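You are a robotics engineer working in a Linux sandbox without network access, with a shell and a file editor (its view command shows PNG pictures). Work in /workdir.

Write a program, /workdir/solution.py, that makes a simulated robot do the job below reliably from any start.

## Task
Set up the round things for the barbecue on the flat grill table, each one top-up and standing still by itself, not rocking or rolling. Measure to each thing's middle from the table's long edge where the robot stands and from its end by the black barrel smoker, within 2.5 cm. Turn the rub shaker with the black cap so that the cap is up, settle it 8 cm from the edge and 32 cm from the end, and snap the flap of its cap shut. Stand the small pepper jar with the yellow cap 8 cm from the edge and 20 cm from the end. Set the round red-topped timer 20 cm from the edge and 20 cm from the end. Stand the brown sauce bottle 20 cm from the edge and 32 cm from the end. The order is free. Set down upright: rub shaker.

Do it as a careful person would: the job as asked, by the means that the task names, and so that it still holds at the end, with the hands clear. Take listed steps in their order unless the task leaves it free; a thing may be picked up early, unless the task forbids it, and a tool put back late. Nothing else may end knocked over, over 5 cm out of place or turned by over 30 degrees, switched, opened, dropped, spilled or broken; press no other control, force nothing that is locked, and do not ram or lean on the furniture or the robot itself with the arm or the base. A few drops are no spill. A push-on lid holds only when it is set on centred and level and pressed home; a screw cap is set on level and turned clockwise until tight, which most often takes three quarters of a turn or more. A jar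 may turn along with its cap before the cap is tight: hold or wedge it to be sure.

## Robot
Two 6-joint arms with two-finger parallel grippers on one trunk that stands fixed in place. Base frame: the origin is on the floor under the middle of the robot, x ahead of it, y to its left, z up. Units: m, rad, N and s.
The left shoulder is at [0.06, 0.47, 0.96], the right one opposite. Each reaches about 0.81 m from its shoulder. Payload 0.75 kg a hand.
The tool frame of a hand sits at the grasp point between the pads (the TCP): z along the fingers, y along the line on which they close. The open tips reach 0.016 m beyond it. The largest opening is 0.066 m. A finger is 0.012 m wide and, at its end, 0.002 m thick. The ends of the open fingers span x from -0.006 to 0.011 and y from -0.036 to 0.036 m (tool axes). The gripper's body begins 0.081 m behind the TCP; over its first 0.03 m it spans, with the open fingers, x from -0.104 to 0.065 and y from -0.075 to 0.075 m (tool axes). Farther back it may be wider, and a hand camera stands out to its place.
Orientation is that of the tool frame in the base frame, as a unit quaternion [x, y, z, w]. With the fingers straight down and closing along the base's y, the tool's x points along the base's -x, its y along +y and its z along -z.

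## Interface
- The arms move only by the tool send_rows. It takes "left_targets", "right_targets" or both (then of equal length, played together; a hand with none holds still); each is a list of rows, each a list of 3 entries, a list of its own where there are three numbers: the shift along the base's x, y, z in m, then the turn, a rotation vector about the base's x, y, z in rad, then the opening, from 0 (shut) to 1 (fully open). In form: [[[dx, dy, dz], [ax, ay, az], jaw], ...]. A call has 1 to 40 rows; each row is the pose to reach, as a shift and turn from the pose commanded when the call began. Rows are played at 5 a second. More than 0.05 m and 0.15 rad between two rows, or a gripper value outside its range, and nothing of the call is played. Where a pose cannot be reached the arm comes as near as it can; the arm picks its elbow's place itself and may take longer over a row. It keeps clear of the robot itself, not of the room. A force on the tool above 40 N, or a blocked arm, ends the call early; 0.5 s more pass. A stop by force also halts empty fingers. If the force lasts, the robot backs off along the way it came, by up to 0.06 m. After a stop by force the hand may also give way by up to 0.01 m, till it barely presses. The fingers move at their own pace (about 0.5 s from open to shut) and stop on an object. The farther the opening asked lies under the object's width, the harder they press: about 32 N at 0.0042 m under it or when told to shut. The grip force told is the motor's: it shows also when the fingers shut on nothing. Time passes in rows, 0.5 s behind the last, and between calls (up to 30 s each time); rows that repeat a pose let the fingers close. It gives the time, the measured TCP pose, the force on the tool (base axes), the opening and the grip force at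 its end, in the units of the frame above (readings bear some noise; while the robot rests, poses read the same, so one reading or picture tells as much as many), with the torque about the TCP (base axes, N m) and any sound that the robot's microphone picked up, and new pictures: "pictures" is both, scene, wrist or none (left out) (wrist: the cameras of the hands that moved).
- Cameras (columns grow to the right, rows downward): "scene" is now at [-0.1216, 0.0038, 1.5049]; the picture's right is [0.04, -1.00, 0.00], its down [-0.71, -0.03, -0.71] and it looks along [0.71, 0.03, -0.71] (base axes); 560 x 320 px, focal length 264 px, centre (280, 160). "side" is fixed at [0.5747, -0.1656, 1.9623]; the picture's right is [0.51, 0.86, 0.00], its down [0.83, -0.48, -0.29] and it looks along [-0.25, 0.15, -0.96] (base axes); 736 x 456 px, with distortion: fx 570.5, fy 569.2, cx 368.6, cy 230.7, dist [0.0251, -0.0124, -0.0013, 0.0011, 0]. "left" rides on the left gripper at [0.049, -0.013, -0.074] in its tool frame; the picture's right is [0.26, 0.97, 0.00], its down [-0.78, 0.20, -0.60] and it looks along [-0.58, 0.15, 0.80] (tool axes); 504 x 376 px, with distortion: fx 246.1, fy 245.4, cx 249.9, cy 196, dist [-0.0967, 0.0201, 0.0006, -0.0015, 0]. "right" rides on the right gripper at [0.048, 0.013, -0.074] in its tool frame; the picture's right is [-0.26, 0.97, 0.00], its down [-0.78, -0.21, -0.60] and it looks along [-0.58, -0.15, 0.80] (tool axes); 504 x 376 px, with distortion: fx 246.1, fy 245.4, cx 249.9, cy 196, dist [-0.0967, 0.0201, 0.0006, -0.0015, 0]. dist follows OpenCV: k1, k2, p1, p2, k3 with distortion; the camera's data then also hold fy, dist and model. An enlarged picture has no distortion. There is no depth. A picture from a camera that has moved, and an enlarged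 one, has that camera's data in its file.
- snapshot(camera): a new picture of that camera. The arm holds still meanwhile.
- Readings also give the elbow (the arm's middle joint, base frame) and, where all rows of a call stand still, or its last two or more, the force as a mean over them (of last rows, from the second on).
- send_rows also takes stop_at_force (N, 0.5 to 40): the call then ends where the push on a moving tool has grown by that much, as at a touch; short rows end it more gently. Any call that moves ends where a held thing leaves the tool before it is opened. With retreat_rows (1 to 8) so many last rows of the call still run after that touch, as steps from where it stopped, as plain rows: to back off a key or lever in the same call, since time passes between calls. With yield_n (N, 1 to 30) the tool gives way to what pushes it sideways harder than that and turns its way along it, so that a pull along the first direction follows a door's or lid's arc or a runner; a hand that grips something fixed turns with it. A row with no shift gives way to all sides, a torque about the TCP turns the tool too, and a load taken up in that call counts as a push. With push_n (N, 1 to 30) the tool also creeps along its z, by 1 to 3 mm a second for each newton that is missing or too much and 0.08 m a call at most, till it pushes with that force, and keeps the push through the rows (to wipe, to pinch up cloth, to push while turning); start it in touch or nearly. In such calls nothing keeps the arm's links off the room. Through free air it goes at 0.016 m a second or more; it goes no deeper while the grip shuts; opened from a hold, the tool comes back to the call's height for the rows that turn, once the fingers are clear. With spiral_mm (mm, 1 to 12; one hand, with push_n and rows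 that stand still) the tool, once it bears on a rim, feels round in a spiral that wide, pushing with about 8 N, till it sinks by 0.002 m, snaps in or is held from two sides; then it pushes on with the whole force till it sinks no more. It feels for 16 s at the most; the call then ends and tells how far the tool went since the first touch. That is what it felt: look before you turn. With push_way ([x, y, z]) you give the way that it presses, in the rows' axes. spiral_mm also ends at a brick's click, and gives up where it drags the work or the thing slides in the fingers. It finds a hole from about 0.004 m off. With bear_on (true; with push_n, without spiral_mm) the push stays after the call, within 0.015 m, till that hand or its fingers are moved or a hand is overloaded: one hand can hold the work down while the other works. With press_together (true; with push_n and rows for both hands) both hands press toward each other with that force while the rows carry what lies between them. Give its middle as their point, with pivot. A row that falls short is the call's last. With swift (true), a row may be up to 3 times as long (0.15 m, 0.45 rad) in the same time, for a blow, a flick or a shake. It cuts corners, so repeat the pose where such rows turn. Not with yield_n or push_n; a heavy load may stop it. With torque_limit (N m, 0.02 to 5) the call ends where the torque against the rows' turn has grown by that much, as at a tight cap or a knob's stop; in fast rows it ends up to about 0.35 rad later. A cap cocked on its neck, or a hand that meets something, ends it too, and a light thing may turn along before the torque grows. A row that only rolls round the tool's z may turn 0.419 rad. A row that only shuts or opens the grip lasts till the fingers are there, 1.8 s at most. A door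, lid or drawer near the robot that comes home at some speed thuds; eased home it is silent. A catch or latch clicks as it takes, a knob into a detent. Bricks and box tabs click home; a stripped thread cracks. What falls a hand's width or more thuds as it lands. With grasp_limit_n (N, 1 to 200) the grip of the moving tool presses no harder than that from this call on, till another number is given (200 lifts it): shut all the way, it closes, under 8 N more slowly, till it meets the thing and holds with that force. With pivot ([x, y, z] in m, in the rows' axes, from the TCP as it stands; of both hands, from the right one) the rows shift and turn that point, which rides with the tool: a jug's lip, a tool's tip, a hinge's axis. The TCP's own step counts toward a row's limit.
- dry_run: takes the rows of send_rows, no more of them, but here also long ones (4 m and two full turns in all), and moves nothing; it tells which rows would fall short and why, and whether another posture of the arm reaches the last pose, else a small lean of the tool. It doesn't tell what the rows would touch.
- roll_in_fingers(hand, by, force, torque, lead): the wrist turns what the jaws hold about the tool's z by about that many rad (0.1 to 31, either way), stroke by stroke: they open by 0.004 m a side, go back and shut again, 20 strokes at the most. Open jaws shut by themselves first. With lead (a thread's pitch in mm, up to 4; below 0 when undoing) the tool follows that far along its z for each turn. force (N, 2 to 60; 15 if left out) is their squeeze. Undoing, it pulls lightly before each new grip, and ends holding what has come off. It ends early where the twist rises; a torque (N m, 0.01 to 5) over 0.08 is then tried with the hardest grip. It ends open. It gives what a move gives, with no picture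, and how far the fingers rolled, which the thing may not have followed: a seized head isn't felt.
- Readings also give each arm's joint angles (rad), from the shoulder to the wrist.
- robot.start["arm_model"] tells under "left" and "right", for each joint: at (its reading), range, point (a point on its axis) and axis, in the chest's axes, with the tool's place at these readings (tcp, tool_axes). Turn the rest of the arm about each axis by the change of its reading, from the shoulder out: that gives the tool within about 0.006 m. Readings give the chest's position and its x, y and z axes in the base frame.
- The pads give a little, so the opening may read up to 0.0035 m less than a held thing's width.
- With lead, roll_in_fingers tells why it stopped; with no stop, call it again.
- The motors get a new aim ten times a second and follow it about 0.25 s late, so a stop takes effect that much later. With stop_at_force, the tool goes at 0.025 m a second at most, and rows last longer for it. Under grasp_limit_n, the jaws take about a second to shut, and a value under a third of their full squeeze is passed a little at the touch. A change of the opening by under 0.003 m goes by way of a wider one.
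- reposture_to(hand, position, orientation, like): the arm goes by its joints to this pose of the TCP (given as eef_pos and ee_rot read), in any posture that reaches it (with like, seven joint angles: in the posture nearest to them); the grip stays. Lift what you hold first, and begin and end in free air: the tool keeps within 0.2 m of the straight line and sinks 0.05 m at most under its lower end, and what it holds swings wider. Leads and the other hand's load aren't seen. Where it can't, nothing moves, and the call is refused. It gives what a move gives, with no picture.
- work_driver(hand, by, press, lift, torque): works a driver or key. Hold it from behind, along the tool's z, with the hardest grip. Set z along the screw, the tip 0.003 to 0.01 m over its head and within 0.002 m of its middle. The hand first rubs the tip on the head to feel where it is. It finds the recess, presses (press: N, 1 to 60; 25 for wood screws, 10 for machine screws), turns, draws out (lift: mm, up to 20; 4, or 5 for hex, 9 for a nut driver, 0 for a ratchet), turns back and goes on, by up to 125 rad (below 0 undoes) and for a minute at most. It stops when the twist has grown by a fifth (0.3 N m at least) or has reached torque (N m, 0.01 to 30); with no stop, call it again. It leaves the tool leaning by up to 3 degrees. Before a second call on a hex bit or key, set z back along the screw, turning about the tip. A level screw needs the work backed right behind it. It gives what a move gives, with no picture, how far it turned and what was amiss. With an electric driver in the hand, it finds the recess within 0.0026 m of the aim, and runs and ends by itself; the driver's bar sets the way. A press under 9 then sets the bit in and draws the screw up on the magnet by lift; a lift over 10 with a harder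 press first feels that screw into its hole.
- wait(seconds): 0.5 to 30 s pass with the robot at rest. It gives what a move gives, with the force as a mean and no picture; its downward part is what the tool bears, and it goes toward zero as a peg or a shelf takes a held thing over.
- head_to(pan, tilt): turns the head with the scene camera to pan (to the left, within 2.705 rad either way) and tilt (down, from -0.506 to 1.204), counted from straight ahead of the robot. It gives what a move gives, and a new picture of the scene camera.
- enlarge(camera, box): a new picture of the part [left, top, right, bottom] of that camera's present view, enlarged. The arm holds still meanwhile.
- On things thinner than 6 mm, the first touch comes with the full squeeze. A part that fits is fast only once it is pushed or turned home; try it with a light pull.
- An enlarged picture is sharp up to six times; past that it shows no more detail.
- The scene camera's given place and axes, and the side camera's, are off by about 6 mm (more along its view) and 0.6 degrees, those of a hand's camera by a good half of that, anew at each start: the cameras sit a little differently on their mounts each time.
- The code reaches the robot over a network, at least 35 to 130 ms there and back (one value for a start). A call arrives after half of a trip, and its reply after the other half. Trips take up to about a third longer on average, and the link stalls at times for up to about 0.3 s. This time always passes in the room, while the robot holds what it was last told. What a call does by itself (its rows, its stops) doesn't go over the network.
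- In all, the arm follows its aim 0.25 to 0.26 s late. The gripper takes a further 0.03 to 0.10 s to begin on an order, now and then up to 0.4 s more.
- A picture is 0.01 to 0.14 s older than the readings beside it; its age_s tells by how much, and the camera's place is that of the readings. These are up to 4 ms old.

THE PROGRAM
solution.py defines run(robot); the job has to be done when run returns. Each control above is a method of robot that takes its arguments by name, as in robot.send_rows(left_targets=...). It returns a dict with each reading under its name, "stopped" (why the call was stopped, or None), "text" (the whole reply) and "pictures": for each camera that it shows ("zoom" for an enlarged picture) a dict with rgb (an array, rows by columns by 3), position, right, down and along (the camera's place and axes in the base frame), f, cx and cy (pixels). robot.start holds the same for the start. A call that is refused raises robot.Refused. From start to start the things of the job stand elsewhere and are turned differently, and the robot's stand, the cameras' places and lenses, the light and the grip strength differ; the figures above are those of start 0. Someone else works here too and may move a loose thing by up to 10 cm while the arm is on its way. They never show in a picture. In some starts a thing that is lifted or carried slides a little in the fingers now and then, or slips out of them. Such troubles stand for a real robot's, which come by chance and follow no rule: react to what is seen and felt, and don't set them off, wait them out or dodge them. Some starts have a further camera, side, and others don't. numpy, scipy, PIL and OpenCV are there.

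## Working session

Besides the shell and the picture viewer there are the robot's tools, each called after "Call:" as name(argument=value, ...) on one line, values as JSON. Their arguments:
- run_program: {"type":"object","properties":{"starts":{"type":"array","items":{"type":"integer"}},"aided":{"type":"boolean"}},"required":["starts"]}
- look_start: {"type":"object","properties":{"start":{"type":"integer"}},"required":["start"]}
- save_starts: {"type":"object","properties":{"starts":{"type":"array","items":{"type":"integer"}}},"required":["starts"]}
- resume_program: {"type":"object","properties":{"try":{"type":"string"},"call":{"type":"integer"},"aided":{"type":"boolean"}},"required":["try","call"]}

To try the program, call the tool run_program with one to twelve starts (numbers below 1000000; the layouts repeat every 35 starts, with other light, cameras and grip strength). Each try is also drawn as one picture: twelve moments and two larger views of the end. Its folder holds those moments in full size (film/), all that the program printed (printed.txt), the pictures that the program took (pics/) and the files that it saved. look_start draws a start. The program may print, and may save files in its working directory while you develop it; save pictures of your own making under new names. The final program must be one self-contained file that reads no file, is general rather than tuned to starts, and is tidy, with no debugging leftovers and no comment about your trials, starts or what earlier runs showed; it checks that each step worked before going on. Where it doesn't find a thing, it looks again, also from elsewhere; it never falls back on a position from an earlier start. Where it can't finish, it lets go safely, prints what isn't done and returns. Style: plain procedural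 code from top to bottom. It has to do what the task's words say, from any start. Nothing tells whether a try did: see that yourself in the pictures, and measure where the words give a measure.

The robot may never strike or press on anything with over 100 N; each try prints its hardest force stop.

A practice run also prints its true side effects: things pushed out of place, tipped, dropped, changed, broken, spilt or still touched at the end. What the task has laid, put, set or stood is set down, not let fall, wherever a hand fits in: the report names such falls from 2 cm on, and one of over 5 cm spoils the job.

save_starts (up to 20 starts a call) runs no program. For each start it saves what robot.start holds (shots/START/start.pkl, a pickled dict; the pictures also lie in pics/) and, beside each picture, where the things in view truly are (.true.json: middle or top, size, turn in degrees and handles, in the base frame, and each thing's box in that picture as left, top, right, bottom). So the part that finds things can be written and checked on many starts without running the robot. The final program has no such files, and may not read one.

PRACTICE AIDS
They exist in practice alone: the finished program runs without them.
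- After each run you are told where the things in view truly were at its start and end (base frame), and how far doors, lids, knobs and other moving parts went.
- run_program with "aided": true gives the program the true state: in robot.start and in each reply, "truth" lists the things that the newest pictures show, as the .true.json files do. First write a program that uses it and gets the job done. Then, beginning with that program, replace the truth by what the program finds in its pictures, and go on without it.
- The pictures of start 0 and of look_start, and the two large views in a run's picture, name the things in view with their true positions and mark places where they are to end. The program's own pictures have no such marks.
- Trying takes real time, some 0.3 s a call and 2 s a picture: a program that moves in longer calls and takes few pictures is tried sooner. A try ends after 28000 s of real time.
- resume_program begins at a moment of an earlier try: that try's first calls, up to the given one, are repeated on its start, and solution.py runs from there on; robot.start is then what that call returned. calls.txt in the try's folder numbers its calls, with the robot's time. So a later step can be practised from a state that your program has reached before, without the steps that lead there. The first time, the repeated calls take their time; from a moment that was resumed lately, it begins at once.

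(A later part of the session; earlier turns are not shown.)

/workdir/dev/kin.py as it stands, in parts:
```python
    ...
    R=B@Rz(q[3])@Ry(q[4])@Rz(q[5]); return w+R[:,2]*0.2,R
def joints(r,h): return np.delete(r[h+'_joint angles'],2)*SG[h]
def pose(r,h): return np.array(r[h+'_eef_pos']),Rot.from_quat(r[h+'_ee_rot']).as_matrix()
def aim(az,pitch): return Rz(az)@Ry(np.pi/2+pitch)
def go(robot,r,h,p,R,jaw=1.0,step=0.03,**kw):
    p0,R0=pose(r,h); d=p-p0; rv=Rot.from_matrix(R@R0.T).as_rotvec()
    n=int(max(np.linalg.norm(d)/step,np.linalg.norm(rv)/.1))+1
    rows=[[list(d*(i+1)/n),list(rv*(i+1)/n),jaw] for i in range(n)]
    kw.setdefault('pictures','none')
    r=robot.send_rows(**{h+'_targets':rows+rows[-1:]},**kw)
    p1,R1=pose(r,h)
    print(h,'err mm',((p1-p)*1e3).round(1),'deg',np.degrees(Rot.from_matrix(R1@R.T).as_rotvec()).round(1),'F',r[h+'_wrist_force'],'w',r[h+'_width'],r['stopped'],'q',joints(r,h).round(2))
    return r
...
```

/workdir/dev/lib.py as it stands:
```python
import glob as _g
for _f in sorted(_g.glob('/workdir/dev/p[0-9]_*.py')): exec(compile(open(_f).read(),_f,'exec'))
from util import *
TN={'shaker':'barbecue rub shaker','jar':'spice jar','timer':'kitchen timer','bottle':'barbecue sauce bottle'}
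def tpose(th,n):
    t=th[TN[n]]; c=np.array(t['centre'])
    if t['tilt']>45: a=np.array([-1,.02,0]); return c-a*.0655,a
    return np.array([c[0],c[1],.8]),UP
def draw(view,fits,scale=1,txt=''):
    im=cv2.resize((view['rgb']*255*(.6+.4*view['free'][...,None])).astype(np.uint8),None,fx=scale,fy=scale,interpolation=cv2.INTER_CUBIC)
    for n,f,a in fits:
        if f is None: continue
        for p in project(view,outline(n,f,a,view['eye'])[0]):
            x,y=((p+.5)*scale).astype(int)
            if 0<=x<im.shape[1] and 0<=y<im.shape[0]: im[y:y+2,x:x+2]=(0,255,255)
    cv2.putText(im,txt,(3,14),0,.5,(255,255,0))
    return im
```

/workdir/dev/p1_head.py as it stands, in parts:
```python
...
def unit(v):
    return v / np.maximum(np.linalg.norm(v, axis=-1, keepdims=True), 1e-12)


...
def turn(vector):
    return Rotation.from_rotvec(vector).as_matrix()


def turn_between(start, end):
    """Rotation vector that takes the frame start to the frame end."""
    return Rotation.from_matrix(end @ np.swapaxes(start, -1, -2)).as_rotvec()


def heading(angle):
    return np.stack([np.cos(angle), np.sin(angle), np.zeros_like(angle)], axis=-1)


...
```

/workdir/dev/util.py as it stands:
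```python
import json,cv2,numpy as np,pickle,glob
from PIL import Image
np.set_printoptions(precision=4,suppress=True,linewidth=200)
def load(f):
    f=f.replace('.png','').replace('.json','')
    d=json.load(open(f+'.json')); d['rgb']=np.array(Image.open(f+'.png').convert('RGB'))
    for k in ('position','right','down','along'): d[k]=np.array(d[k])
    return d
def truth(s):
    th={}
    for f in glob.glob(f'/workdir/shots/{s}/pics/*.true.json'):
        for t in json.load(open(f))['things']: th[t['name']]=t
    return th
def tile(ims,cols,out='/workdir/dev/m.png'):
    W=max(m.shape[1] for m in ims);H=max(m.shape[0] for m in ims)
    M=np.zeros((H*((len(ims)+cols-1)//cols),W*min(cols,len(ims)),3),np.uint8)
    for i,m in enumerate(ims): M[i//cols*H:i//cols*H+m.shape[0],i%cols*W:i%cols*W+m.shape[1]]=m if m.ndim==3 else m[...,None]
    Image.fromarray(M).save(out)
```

View /workdir/dev/m.png

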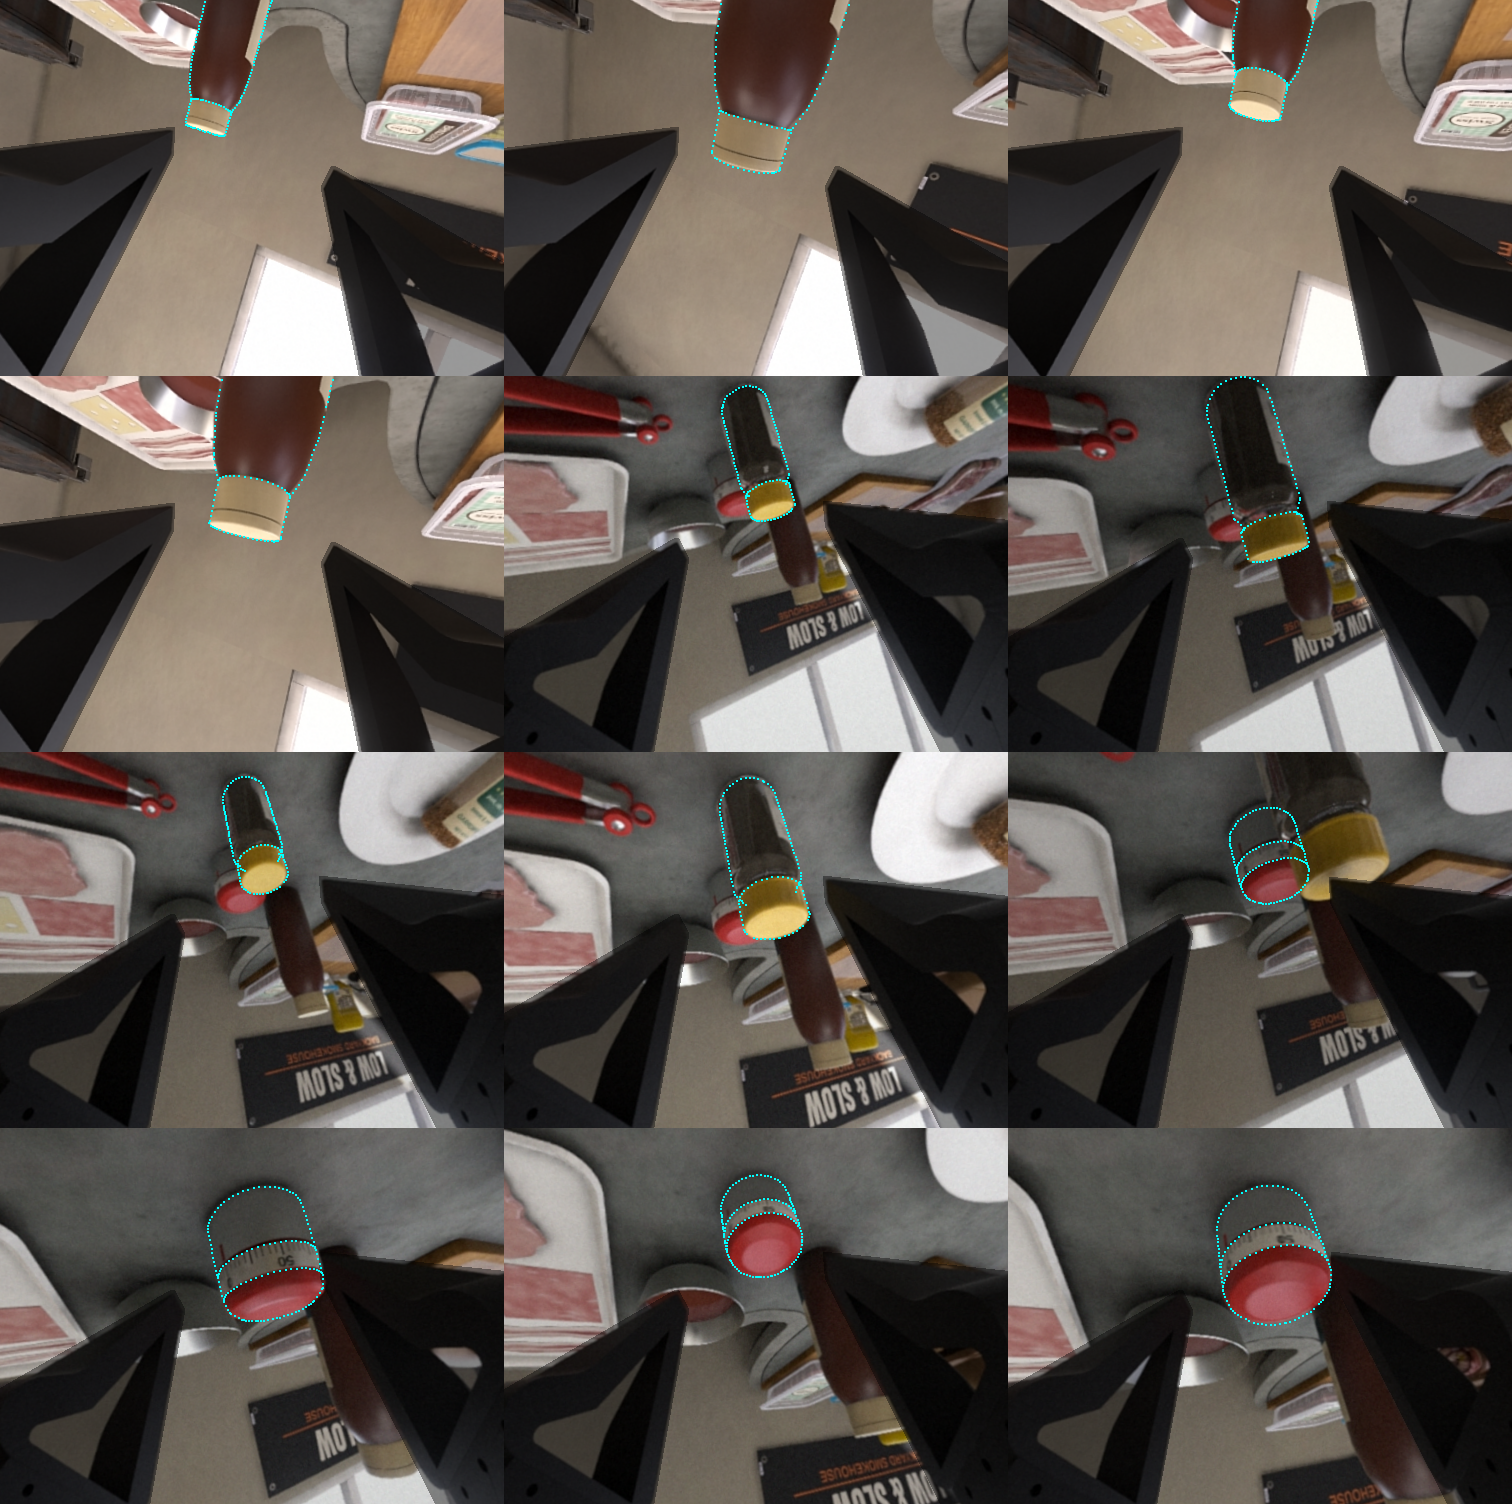

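```bash
cd /workdir; cat > dev/p3_motion.py <<'E'
# ---------------------------------------------------------------- the arms
# Both arms are described by the right arm's joint directions; MIRROR converts the readings.

HANDS = ("left", "right")
SHOULDER = {"left": np.array([0.06, 0.47, 0.96]), "right": np.array([0.06, -0.47, 0.96])}
MIRROR = {"left": np.array([-1, 1, 1, -1, 1, -1]), "right": np.ones(6)}
UPPER_ARM, FOREARM, WRIST_TO_TCP = np.array([0.0596, 0.0, 0.3]), 0.3, 0.2
JOINT_LOW = np.array([-2.0, -1.6, 0.45, -2.9, 0.22, -2.95])
JOINT_HIGH = np.array([2.0, 1.15, 2.8, 2.9, 2.12, 2.95])
PARKED = np.array([0.0, -0.337, 1.585, 0.0, 1.9, 0.0])
FRICTION = np.array([0.003, 0.0155, 0.0065, 0.004, 0.005, 0.002])  # how far a moving joint trails


def euler(order, angles):
    flat = np.reshape(angles, (-1, len(order)))
    return Rotation.from_euler(order, flat).as_matrix().reshape(np.shape(angles)[:-1] + (3, 3))


def arm_pose(hand, joints):
    """TCP, tool frame and elbow for these joint angles."""
    elbow = SHOULDER[hand] + euler("ZY", joints[..., :2]) @ UPPER_ARM
    forearm = euler("ZY", np.stack([joints[..., 0], joints[..., 1] + joints[..., 2]], axis=-1))
    frame = forearm @ euler("ZYZ", joints[..., 3:])
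    return elbow + FOREARM * forearm[..., 2] + WRIST_TO_TCP * frame[..., 2], frame, elbow


def joints_for(hand, tcp, frame):
    """Joint angles for these tool poses, with the elbow up and the wrist bent down."""
    wrist = tcp - WRIST_TO_TCP * frame[..., 2] - SHOULDER[hand]
    upper, crook = np.linalg.norm(UPPER_ARM), np.arctan2(UPPER_ARM[0], UPPER_ARM[2])
    bend = np.arccos(np.clip((dot(wrist, wrist)[..., 0] - upper ** 2 - FOREARM ** 2)
                             / (2 * upper * FOREARM), -1, 1))
    swing = np.arctan2(wrist[..., 1], wrist[..., 0])
    lean = (np.arctan2(np.hypot(wrist[..., 0], wrist[..., 1]), wrist[..., 2])
            - np.arctan2(FOREARM * np.sin(bend), upper + FOREARM * np.cos(bend)))
    m = np.swapaxes(euler("ZY", np.stack([swing, lean + bend], axis=-1)), -1, -2) @ frame
    return np.stack([swing, lean - crook, bend + crook, np.arctan2(m[..., 1, 2], m[..., 0, 2]),
                     np.arccos(np.clip(m[..., 2, 2], -1, 1)), np.arctan2(m[..., 2, 1], -m[..., 2, 0])], axis=-1)


def read_pose(state, hand):
    reply = state["reply"]
    return np.array(reply[hand + "_eef_pos"]), Rotation.from_quat(reply[hand + "_ee_rot"]).as_matrix()


def read_joints(state, hand):
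    return np.delete(state["reply"][hand + "_joint angles"], 2) * MIRROR[hand]


def send_poses(robot, state, hand, tcps, frames, jaw, options):
    """Play tool poses as rows, the first being the pose commanded now; tells whether all were played."""
    poses = [(tcps[0], frames[0])]
    for tcp, frame in zip(tcps[1:], frames[1:]):
        last, shift, spin = poses[-1], tcp - poses[-1][0], turn_between(poses[-1][1], frame)
        count = int(max(np.linalg.norm(shift) / 0.045, np.linalg.norm(spin) / 0.14)) + 1
        poses += [(last[0] + shift * t, turn(spin * t) @ last[1]) for t in np.arange(1, count + 1) / count]
    while len(poses) > 1:
        rows = [[(tcp - poses[0][0]).tolist(), turn_between(poses[0][1], frame).tolist(), jaw]
                for tcp, frame in poses[1:41]]
        rows = list(itertools.takewhile(lambda row: np.linalg.norm(row[1]) < 2.8, rows))
        state["reply"] = robot.send_rows(**{hand + "_targets": rows}, **options)
        if state["reply"]["stopped"]:
            return False
        poses = poses[len(rows):]
    return True


def follow(robot, state, hand, path, pace=0.03, **options):
    """Move through these joint angles, at most pace a row, leading each joint by its friction."""
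    path = np.vstack([read_joints(state, hand), path])
    tcps, frames, _ = arm_pose(hand, path)
    effort = np.max([np.linalg.norm(np.diff(tcps, axis=0), axis=1) / pace,
                     np.linalg.norm(turn_between(frames[:-1], frames[1:]), axis=1) / min(4.5 * pace, 0.12),
                     np.abs(np.diff(path, axis=0)).max(1) / 0.16], axis=0)
    progress = np.concatenate([[0], np.cumsum(effort + 1e-6)])
    count = int(progress[-1]) + 3
    row = np.arange(count)
    times = np.concatenate([[0], np.cumsum(np.minimum(np.minimum(row + 1, count - row) / 3, 1))])
    times = np.append(times, times[-1]) * progress[-1] / times[-1]
    path = np.stack([np.interp(times, progress, joint) for joint in path.T], axis=1)
    leads = [state["lead"][hand]]
    for step in np.diff(path, axis=0):
        leads.append(np.clip(leads[-1] + 6 * step, -FRICTION, FRICTION))
    tcps, frames, _ = arm_pose(hand, path + leads)
    played = send_poses(robot, state, hand, tcps, frames, state["jaw"][hand], options)
    short = (path[-1] - read_joints(state, hand)) * played
    state["lead"][hand] = np.clip(leads[-1] + short, -FRICTION, FRICTION)
    return played


def straight(hand, tcp, frame, end_tcp, end_frame, count=10):
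    """Joint angles along the straight line between two tool poses, without the first."""
    t = np.linspace(0, 1, count + 1)[1:, None]
    return joints_for(hand, tcp + t * (end_tcp - tcp), turn(t * turn_between(frame, end_frame)) @ frame)


def move_to(robot, state, hand, tcp, frame, pace=0.02, within=None, **options):
    """Move straight to a pose; with within, go on until the reading lies that near."""
    for _ in range(3):
        if not follow(robot, state, hand, straight(hand, *read_pose(state, hand), tcp, frame), pace, **options):
            return False
        if within is None or np.linalg.norm(read_pose(state, hand)[0] - tcp) < within:
            break
    return np.linalg.norm(read_pose(state, hand)[0] - tcp) < 0.03


def set_jaw(robot, state, hand, jaw, rows=2):
    """Open or shut the fingers evenly over so many rows; gives the opening read."""
    steps = list(np.linspace(state["jaw"][hand], jaw, rows + 1)[1:]) + [jaw, jaw]
    state["reply"] = robot.send_rows(**{hand + "_targets": [[[0, 0, 0], [0, 0, 0], float(s)] for s in steps]})
    state["jaw"][hand] = jaw
    return state["reply"][hand + "_width"]


def overhead(hand, tcp, frame):
    """Joint angles that hold the hand as it is, high above the table and drawn in if need be."""
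    inward = unit((SHOULDER[hand] - tcp + WRIST_TO_TCP * frame[:, 2]) * [1, 1, 0])
    top = np.array([tcp[0], tcp[1], max(tcp[2], TABLE_Z + 0.29)])
    joints = joints_for(hand, top + np.arange(0, 0.2, 0.01)[:, None] * inward, frame)
    return joints[np.argmax(joints[:, 2] > 0.6)]


def swing(start, end):
    """Joint angles on the way between two postures, leaning back halfway to stay high."""
    t = np.linspace(0, 1, 25)[1:, None]
    return start + t * (end - start) - np.sin(np.pi * t) * [0, min(0.25, np.abs(end - start).max() / 4), 0, 0, 0, 0]


def way_down(hand, tcp, frame):
    """Joint angles from overhead down to this pose."""
    top = overhead(hand, tcp, frame)
    return np.vstack([top, straight(hand, arm_pose(hand, top)[0], frame, tcp, frame)])


def reach_for(robot, state, hand, tcp, frame):
    """Go from high up over the things and down to this pose."""
    down = way_down(hand, tcp, frame)
    return follow(robot, state, hand, np.vstack([swing(read_joints(state, hand), down[0]), down[1:]]), 0.035)


def park(robot, state, hand):
    """Take the hand up and out of the head camera's way."""
    for _ in range(3):
        if np.abs(read_joints(state, hand) - PARKED).max() < 0.15:
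            break
        up = way_down(hand, *read_pose(state, hand))[::-1][1:]
        follow(robot, state, hand, np.vstack([up, swing(up[-1], PARKED)]), 0.035)


E
cat > dev/p4_plan.py <<'E'
# ---------------------------------------------------------------- planning

# Height on the thing's axis at which it is held, and the fingers' slants that suit it.
GRIP = {"shaker": 0.072, "jar": 0.060, "timer": 0.026, "bottle": 0.156}
SLANTS = {"shaker": (0.55, 0.4, 0.7), "jar": (0.85, 0.7, 1.0, 0.55, 1.15),
          "timer": (0.95, 0.8, 1.1, 1.25, 0.68), "bottle": (0.65, 0.5, 0.8, 0.95, 0.35)}
LYING_SLANTS = (0.4, 0.25, 0.1, 0.55)
LOOKS = (0.14, 0.08, 0.047)  # distances before the grasp at which the hand camera looks
BACK_OFF = 0.065
CLUTTER_HEIGHT = 0.03

# Balls that cover the open hand: x, y, z in the tool frame and radius. The fingers come first.
FINGER_BALLS = [(x, y * side, z, r) for side in (1, -1) for x, y, z, r in (
    (0.003, 0.035, 0.011, 0.006), (0.002, 0.040, -0.005, 0.011),
    (0.0, 0.046, -0.026, 0.018), (0.0, 0.053, -0.052, 0.024))]
BODY_BALLS = [(0, y, -0.1, 0.028) for y in (-0.055, -0.02, 0.02, 0.055)] + [
    (0, 0.056, -0.078, 0.025), (0, -0.056, -0.078, 0.025), (0.05, 0.011, -0.08, 0.016),
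    (0.05, -0.011, -0.08, 0.016), (-0.045, 0, -0.115, 0.025), (-0.078, 0, -0.108, 0.032),
    (0, 0, -0.145, 0.035), (0, 0, -0.2, 0.035)]
HAND_BALLS = np.array(FINGER_BALLS + BODY_BALLS)


def standing(pose):
    return pose[1][2] > 0.8


def gap_to_thing(name, pose, points):
    along = dot(points - pose[0], pose[1])
    across = np.linalg.norm(points - pose[0] - along * pose[1], axis=-1)
    height = HEIGHT[name] + (0.02 if name == "shaker" else 0)
    return np.hypot(np.maximum(across - RADIUS[name], 0),
                    np.maximum(np.abs(along[..., 0] - height / 2) - height / 2, 0))


def gap_to_clutter(table, points):
    """Level distance to whatever else lies on the table."""
    cells = np.rint((points[..., :2] - table["clutter_origin"]) / 0.004).astype(int)
    cells = np.clip(cells, 0, np.array(table["clutter"].shape) - 1)
    return table["clutter"][cells[..., 0], cells[..., 1]]


def crowding(gaps, wanted, least):
    """Cost of the narrowest gap in each path: none beyond wanted, endless under least."""
    gap = gaps.reshape(len(gaps), -1).min(1)
    return np.where(gap < least, np.inf, (np.maximum(wanted - gap, 0) / wanted) ** 2)


def path_cost(table, things, hand, paths, own=None, load=None):
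    """How awkward or crowded each path of joint angles is. The fingers may touch the thing own;
    load holds the balls of a carried thing."""
    tcps, frames, elbows = arm_pose(hand, paths)
    balls = HAND_BALLS if load is None else np.vstack([HAND_BALLS, load])
    wrists = tcps - WRIST_TO_TCP * frames[..., 2]
    forearm = wrists[:, :, None] + np.array([0.17, 0.34, 0.5])[:, None] * (elbows - wrists)[:, :, None]
    points = np.concatenate([tcps[:, :, None] + balls[:, :3] @ np.swapaxes(frames, -1, -2), forearm], axis=2)
    radii = np.append(balls[:, 3], [0.037] * 3)
    cost = np.zeros(len(paths))
    for name, pose in things.items():
        gaps = gap_to_thing(name, pose, points) - radii
        if name == own:
            cost += crowding(gaps[..., len(FINGER_BALLS):], 0.012, 0.002)
        else:
            cost += 6 * crowding(gaps, 0.03, 0.003)
    heights = points[..., 2] - TABLE_Z
    cost += crowding(heights - radii, 0.008, 0.002)
    clutter = np.hypot(gap_to_clutter(table, points), np.maximum(heights - CLUTTER_HEIGHT, 0)) - radii
    cost += 0.6 * crowding(clutter, 0.012, -np.inf)
    cost += crowding(np.maximum(points[..., 0] - 0.19, heights - 0.04) - radii, 0.015, 0.003)
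    cost += crowding(np.minimum(paths - JOINT_LOW, JOINT_HIGH - paths), 0.15, 0) * 0.6
    cost += crowding(1 - np.abs(np.diff(paths, axis=1)), 0.5, 0)
    return cost + 0.05 * np.abs(paths[..., 3]).max(1)


def grasp_frames(axis, ways, slant, flip):
    """Tool frames that come at an axis along ways, slanted towards the thing's foot."""
    z = np.cos(slant) * ways - np.sin(slant) * axis
    y = flip * np.cross(axis, ways)
    return np.stack([np.cross(y, z), y, z], axis=-1)


def backing_paths(hand, tcp, frames, distance):
    """For each frame, the joint angles from tcp back along the fingers, and a little way up."""
    backs = np.linspace(0, distance, 6)[:, None]
    tcps = np.concatenate([tcp - backs * frames[:, None, :, 2],
                           tcp - distance * frames[:, None, :, 2] + 0.04 * UP], axis=1)
    return joints_for(hand, tcps, frames[:, None])


def load_balls(name, foot, axis):
    """Small balls around a held thing whose foot and axis are given in the tool frame."""
    across = unit(np.cross(axis, [0, 1, 0]))
    angles = np.arange(8)[:, None] * np.pi / 4
    ring = RADIUS[name] * (np.cos(angles) * across + np.sin(angles) * np.cross(axis, across))
    points = (foot + np.linspace(0, HEIGHT[name], 4)[:, None, None] * axis + ring).reshape(-1, 3)
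    return np.c_[points, np.zeros(len(points))]


def plan_carry(table, others, hand, load, start, end):
    """The cheapest low way between two tool poses for a held thing: (cost, joint angles)."""
    t = np.linspace(0, 1, 21)[:, None]
    frames = turn(t * turn_between(start[1], end[1])) @ start[1]
    hang = -(frames[:, 2] @ load[:, :3].T).min(1)
    aside = unit(np.cross(UP, end[0] - start[0]))
    options = list(itertools.product((0.025, 0.042, 0.08, 0.125, 0.165, 0.22), (0, -0.05, 0.05, -0.1, 0.1, -0.16, 0.16)))
    paths = []
    for lift, bow in options:
        tcps = start[0] + t * (end[0] - start[0]) + bow * np.sin(np.pi * t) * aside
        tcps[:, 2] = TABLE_Z + lift + hang
        paths.append(joints_for(hand, tcps, frames))
    costs = path_cost(table, others, hand, np.array(paths), load=load)
    costs += [8 * lift + 2 * (lift > 0.05) + 2 * abs(bow) for lift, bow in options]
    return costs.min(), paths[costs.argmin()]


def plan_move(table, things, name, spot):
    """The cheapest way to stand a thing on spot, or None."""
    foot, axis = things[name]
    others = {other: pose for other, pose in things.items() if other != name}
    around = heading(np.arange(0, 2 * np.pi, np.pi / 18))
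    if standing(things[name]):
        ways, slants, flips, bias = around, SLANTS[name], (1,), np.zeros(len(around))
    else:
        rolls = np.array([0, -0.2, 0.2, -0.4, 0.4])
        ways = turn(rolls[:, None] * axis) @ unit(axis * axis[2] - UP)
        slants, flips, bias = LYING_SLANTS, (1, -1), 3 * rolls ** 2
    start, end = foot + GRIP[name] * axis, spot + GRIP[name] * UP
    pairs = []
    for hand, slant, flip in itertools.product(HANDS, slants, flips):
        picks, puts = grasp_frames(axis, ways, slant, flip), grasp_frames(UP, around, slant, flip)
        pick_costs = path_cost(table, things, hand, backing_paths(hand, start, picks, LOOKS[0]), name) + bias
        if np.isinf(pick_costs.min()):
            continue
        put_costs = path_cost(table, {**others, name: (spot, UP)}, hand,
                              backing_paths(hand, end, puts, BACK_OFF), name)
        pairs += [(pick_costs[i] + put_costs[j] + abs(slant - slants[0]), hand, picks[i], puts[j])
                  for i in np.argsort(pick_costs)[:3] for j in np.argsort(put_costs)[:3]]
    best = None
    for cost, hand, pick, put in sorted(pairs, key=lambda pair: pair[0])[:30]:
        if cost + 0.25 >= (best["cost"] if best else np.inf):
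            break
        load = load_balls(name, pick.T @ (foot - start), pick.T @ axis)
        cost += plan_carry(table, others, hand, load, (start, pick), (end, put))[0]
        cost += path_cost(table, things, hand, way_down(hand, start - LOOKS[0] * pick[:, 2], pick)[None])[0]
        if cost < (best["cost"] if best else np.inf):
            best = {"cost": cost, "name": name, "spot": spot, "hand": hand, "pick": pick, "put": put}
    return best


def place_of(table, name):
    from_edge, from_end = PLACES[name]
    return table["corner"] + from_edge * table["inward"] + from_end * table["lengthwise"]


def is_free(things, name, spot, room):
    return all(gap_to_thing(other, pose, spot + 0.02 * UP) > RADIUS[name] + room
               for other, pose in things.items() if other != name)


def plan_order(table, things, names):
    """The first move of the cheapest order for these things, or None if none can go to its place."""
    known = {}

    def cheapest(done):
        if done not in known:
            scene = {**things, **{name: (place_of(table, name), UP) for name in done}}
            known[done] = (20.0 * (len(names) - len(done)), None)
            for name in names:
                if name in done or not is_free(scene, name, place_of(table, name), 0.012):
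                    continue
                move = plan_move(table, scene, name, place_of(table, name))
                if move and move["cost"] + cheapest(done | {name})[0] < known[done][0] - 0.1:
                    known[done] = (move["cost"] + cheapest(done | {name})[0], move)
                    if known[done][0] < 1.3 * (len(names) - len(done)):
                        break
        return known[done]

    return cheapest(frozenset())[1]


def plan_aside(table, things, names):
    """A move to a bare spot from which one of the things can then reach its place, or None."""
    spots = [table["corner"] + a * table["inward"] + b * table["lengthwise"]
             for a in np.arange(0.08, 0.42, 0.055) for b in np.arange(0.09, 0.6, 0.055)]
    moves = []
    for name, spot in itertools.product(names, spots):
        taken = {other: (place_of(table, other), UP) for other in PLACES}
        if (gap_to_clutter(table, spot) < RADIUS[name] + 0.015 or np.linalg.norm(spot - things[name][0]) < 0.05
                or not is_free(things, name, spot, 0.04) or not is_free(taken, name, spot, 0.02)):
            continue
        move = plan_move(table, things, name, spot)
        onward = move and plan_order(table, {**things, name: (spot, UP)}, names)
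        if onward:
            moves.append((move["cost"] + onward["cost"], move))
            if moves[-1][0] < 3 or len(moves) > 5:
                break
    return min(moves, key=lambda pair: pair[0])[1] if moves else None


E
cat > dev/t2.py <<'E'
import sys,time; sys.path.insert(0,'dev')
from lib import *
def mk(s):
    th=truth(s); tb=th['grill table front']['top']; c=np.array([tb[0]-.13,tb[1]-.865,.8])
    org=c[:2]-.1; xs=np.arange(220)*.004+org[0]; ys=np.arange(280)*.004+org[1]
    X,Y=np.meshgrid(xs-c[0],ys-c[1],indexing='ij')
    m=(np.hypot(X-.16,Y-.54)<.135)|(np.hypot(X-.49,Y-.345)<.06)|((abs(X-.315)<.03)&(Y<.3))|((X>.36)&(Y<.26))|((X>.44)&(Y>.66))
    table=dict(corner=c,inward=np.array([1.,0,0]),lengthwise=np.array([0,1.,0]),clutter_origin=org,clutter=cv2.distanceTransform((~m).astype(np.uint8),cv2.DIST_L2,5)*.004)
    return table,{n:tpose(th,n) for n in TN}
def desc(m):
    az=lambda R:np.degrees(np.arctan2(R[1,2],R[0,2]))
    return '%s/%s c%.1f sl%.2f az%.0f>%.0f%s'%(m['name'],m['hand'][0],m['cost'],np.arcsin(-m['put'][2,2]),az(m['pick']),az(m['put']),'F' if m['put'][2,0]>0 else '')
if __name__=='__main__':
  for s in range(25):
    table,things=mk(s); names=list(PLACES); t=time.time(); out=[]
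    while names:
        m=plan_order(table,things,names) or plan_aside(table,things,names)
        if not m: out.append('STUCK'+str(names)); break
        out.append(desc(m)); things[m['name']]=(m['spot'],UP)
        if np.allclose(m['spot'],place_of(table,m['name'])): names.remove(m['name'])
    print(s,'%.1fs'%(time.time()-t),' | '.join(out))
E
python3 dev/t2.py
```

```text
0 5.0s jar/l c1.6 sl1.00 az-10>-60 | shaker/l c1.8 sl0.40 az-1>-150 | timer/l c1.0 sl0.80 az-90>-100 | bottle/l c0.3 sl0.65 az-20>-120
1 3.5s timer/r c1.8 sl0.95 az40>-80 | shaker/l c1.9 sl0.40 az-1>-130 | jar/r c1.1 sl0.85 az30>80 | bottle/l c0.3 sl0.65 az-30>-100
2 2.5s shaker/l c1.9 sl0.40 az-1>-130 | jar/r c0.9 sl1.15 az10>60 | timer/r c0.4 sl0.95 az110>180 | bottle/l c0.3 sl0.65 az-30>-90
3 2.1s shaker/l c1.8 sl0.40 az-1>-140 | jar/r c2.0 sl0.55 az80>160 | timer/r c0.3 sl0.95 az80>150 | bottle/l c0.4 sl0.65 az-50>-130
4 2.2s shaker/l c1.9 sl0.40 az-1>-130 | jar/r c0.3 sl0.85 az120>170 | timer/r c0.4 sl0.95 az40>180 | bottle/l c0.3 sl0.65 az-30>-90
5 2.1s shaker/l c1.9 sl0.40 az-1>-130 | jar/r c0.3 sl0.85 az60>170 | timer/r c0.4 sl0.95 az40>180 | bottle/l c0.3 sl0.65 az-40>-90
6 2.1s shaker/l c1.9 sl0.40 az-1>-130 | jar/r c0.3 sl0.85 az110>170 | timer/r c0.4 sl0.95 az50>180 | bottle/l c0.3 sl0.65 az-30>-90
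7 3.3s shaker/l c1.9 sl0.40 az-1>-130 | jar/r c0.5 sl0.85 az60>170 | timer/r c0.3 sl0.95 az120>180 | bottle/r c0.3 sl0.65 az40>140
8 1.4s shaker/l c1.8 sl0.40 az-1>-140 | jar/r c0.5 sl0.70 az60>160 | timer/l c1.0 sl0.80 az-70>-100 | bottle/l c0.3 sl0.65 az-20>-120
9 2.7s shaker/l c1.9 sl0.40 az-1>-130 | jar/r c0.5 sl0.85 az90>170 | timer/r c0.4 sl0.95 az40>180 | bottle/l c0.3 sl0.65 az-30>-90
10 4.2s shaker/l c1.9 sl0.40 az-1>-130 | jar/r c0.6 sl0.85 az60>170 | timer/r c0.3 sl0.95 az120>180 | bottle/r c0.3 sl0.65 az40>120
11 3.3s shaker/l c1.8 sl0.40 az-1>-160 | jar/l c0.9 sl0.85 az30>10 | timer/l c0.4 sl0.95 az-50>-120 | bottle/l c0.3 sl0.65 az-20>-130
12 3.0s jar/l c0.6 sl0.85 az-30>-50 | shaker/l c1.8 sl0.40 az-1>-140 | timer/l c1.0 sl0.80 az-100>-100 | bottle/l c0.3 sl0.65 az-20>-120
13 2.2s shaker/l c1.9 sl0.40 az-1>-130 | jar/r c0.8 sl1.00 az60>170 | timer/r c0.4 sl0.95 az120>180 | bottle/l c0.3 sl0.65 az-30>-90
14 2.5s shaker/l c1.8 sl0.40 az-1>-140 | jar/l c0.8 sl1.00 az-30>20 | timer/l c0.4 sl0.95 az-70>-100 | bottle/l c0.4 sl0.65 az-80>-120
15 3.1s shaker/l c1.9 sl0.40 az-1>-130 | jar/r c0.8 sl1.00 az50>170 | timer/r c0.3 sl0.95 az120>180 | bottle/l c0.3 sl0.65 az-40>-90
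16 2.3s shaker/r c1.8 sl0.40 az-1>150 | jar/r c0.4 sl0.85 az90>140 | timer/r c0.4 sl0.95 az30>-140 | bottle/r c0.3 sl0.65 az30>120
17 2.4s shaker/l c1.9 sl0.40 az-1>-130 | jar/r c0.3 sl0.85 az110>170 | timer/r c0.4 sl0.95 az40>180 | bottle/l c0.8 sl0.35 az-50>-110
18 3.4s shaker/l c1.9 sl0.40 az-1>-130 | timer/r c1.0 sl1.10 az40>40 | jar/r c1.8 sl0.70 az60>90 | bottle/l c0.3 sl0.65 az-30>-100
19 10.7s jar/r c0.3 sl0.85 az50>-50 | timer/l c4.7 sl0.68 az20>-90 | shaker/l c1.8 sl0.40 az-1>-130 | bottle/l c0.4 sl0.65 az-40>-120
20 2.3s shaker/r c1.8 sl0.40 az-1>160 | jar/r c0.5 sl0.85 az90>170 | timer/r c0.4 sl0.95 az40>170 | bottle/r c0.3 sl0.65 az30>130
21 1.6s shaker/l c1.9 sl0.40 az-1>-120 | jar/r c0.3 sl0.85 az100>170 | timer/r c0.4 sl0.95 az40>180 | bottle/l c0.3 sl0.65 az-30>-90
22 1.6s shaker/l c1.8 sl0.40 az-1>-130 | jar/r c0.3 sl0.85 az50>160 | timer/l c1.0 sl0.80 az-80>-100 | bottle/l c0.6 sl0.50 az-40>-120
23 1.6s shaker/l c1.9 sl0.40 az-1>-130 | jar/r c0.3 sl0.85 az110>170 | timer/r c0.4 sl0.95 az40>180 | bottle/l c0.3 sl0.65 az-30>-90
24 7.6s timer/r c1.1 sl0.95 az-20>-110 | jar/r c0.4 sl0.85 az30>-90 | shaker/l c1.9 sl0.40 az-1>-130 | bottle/l c0.3 sl0.65 az-40>-90
```

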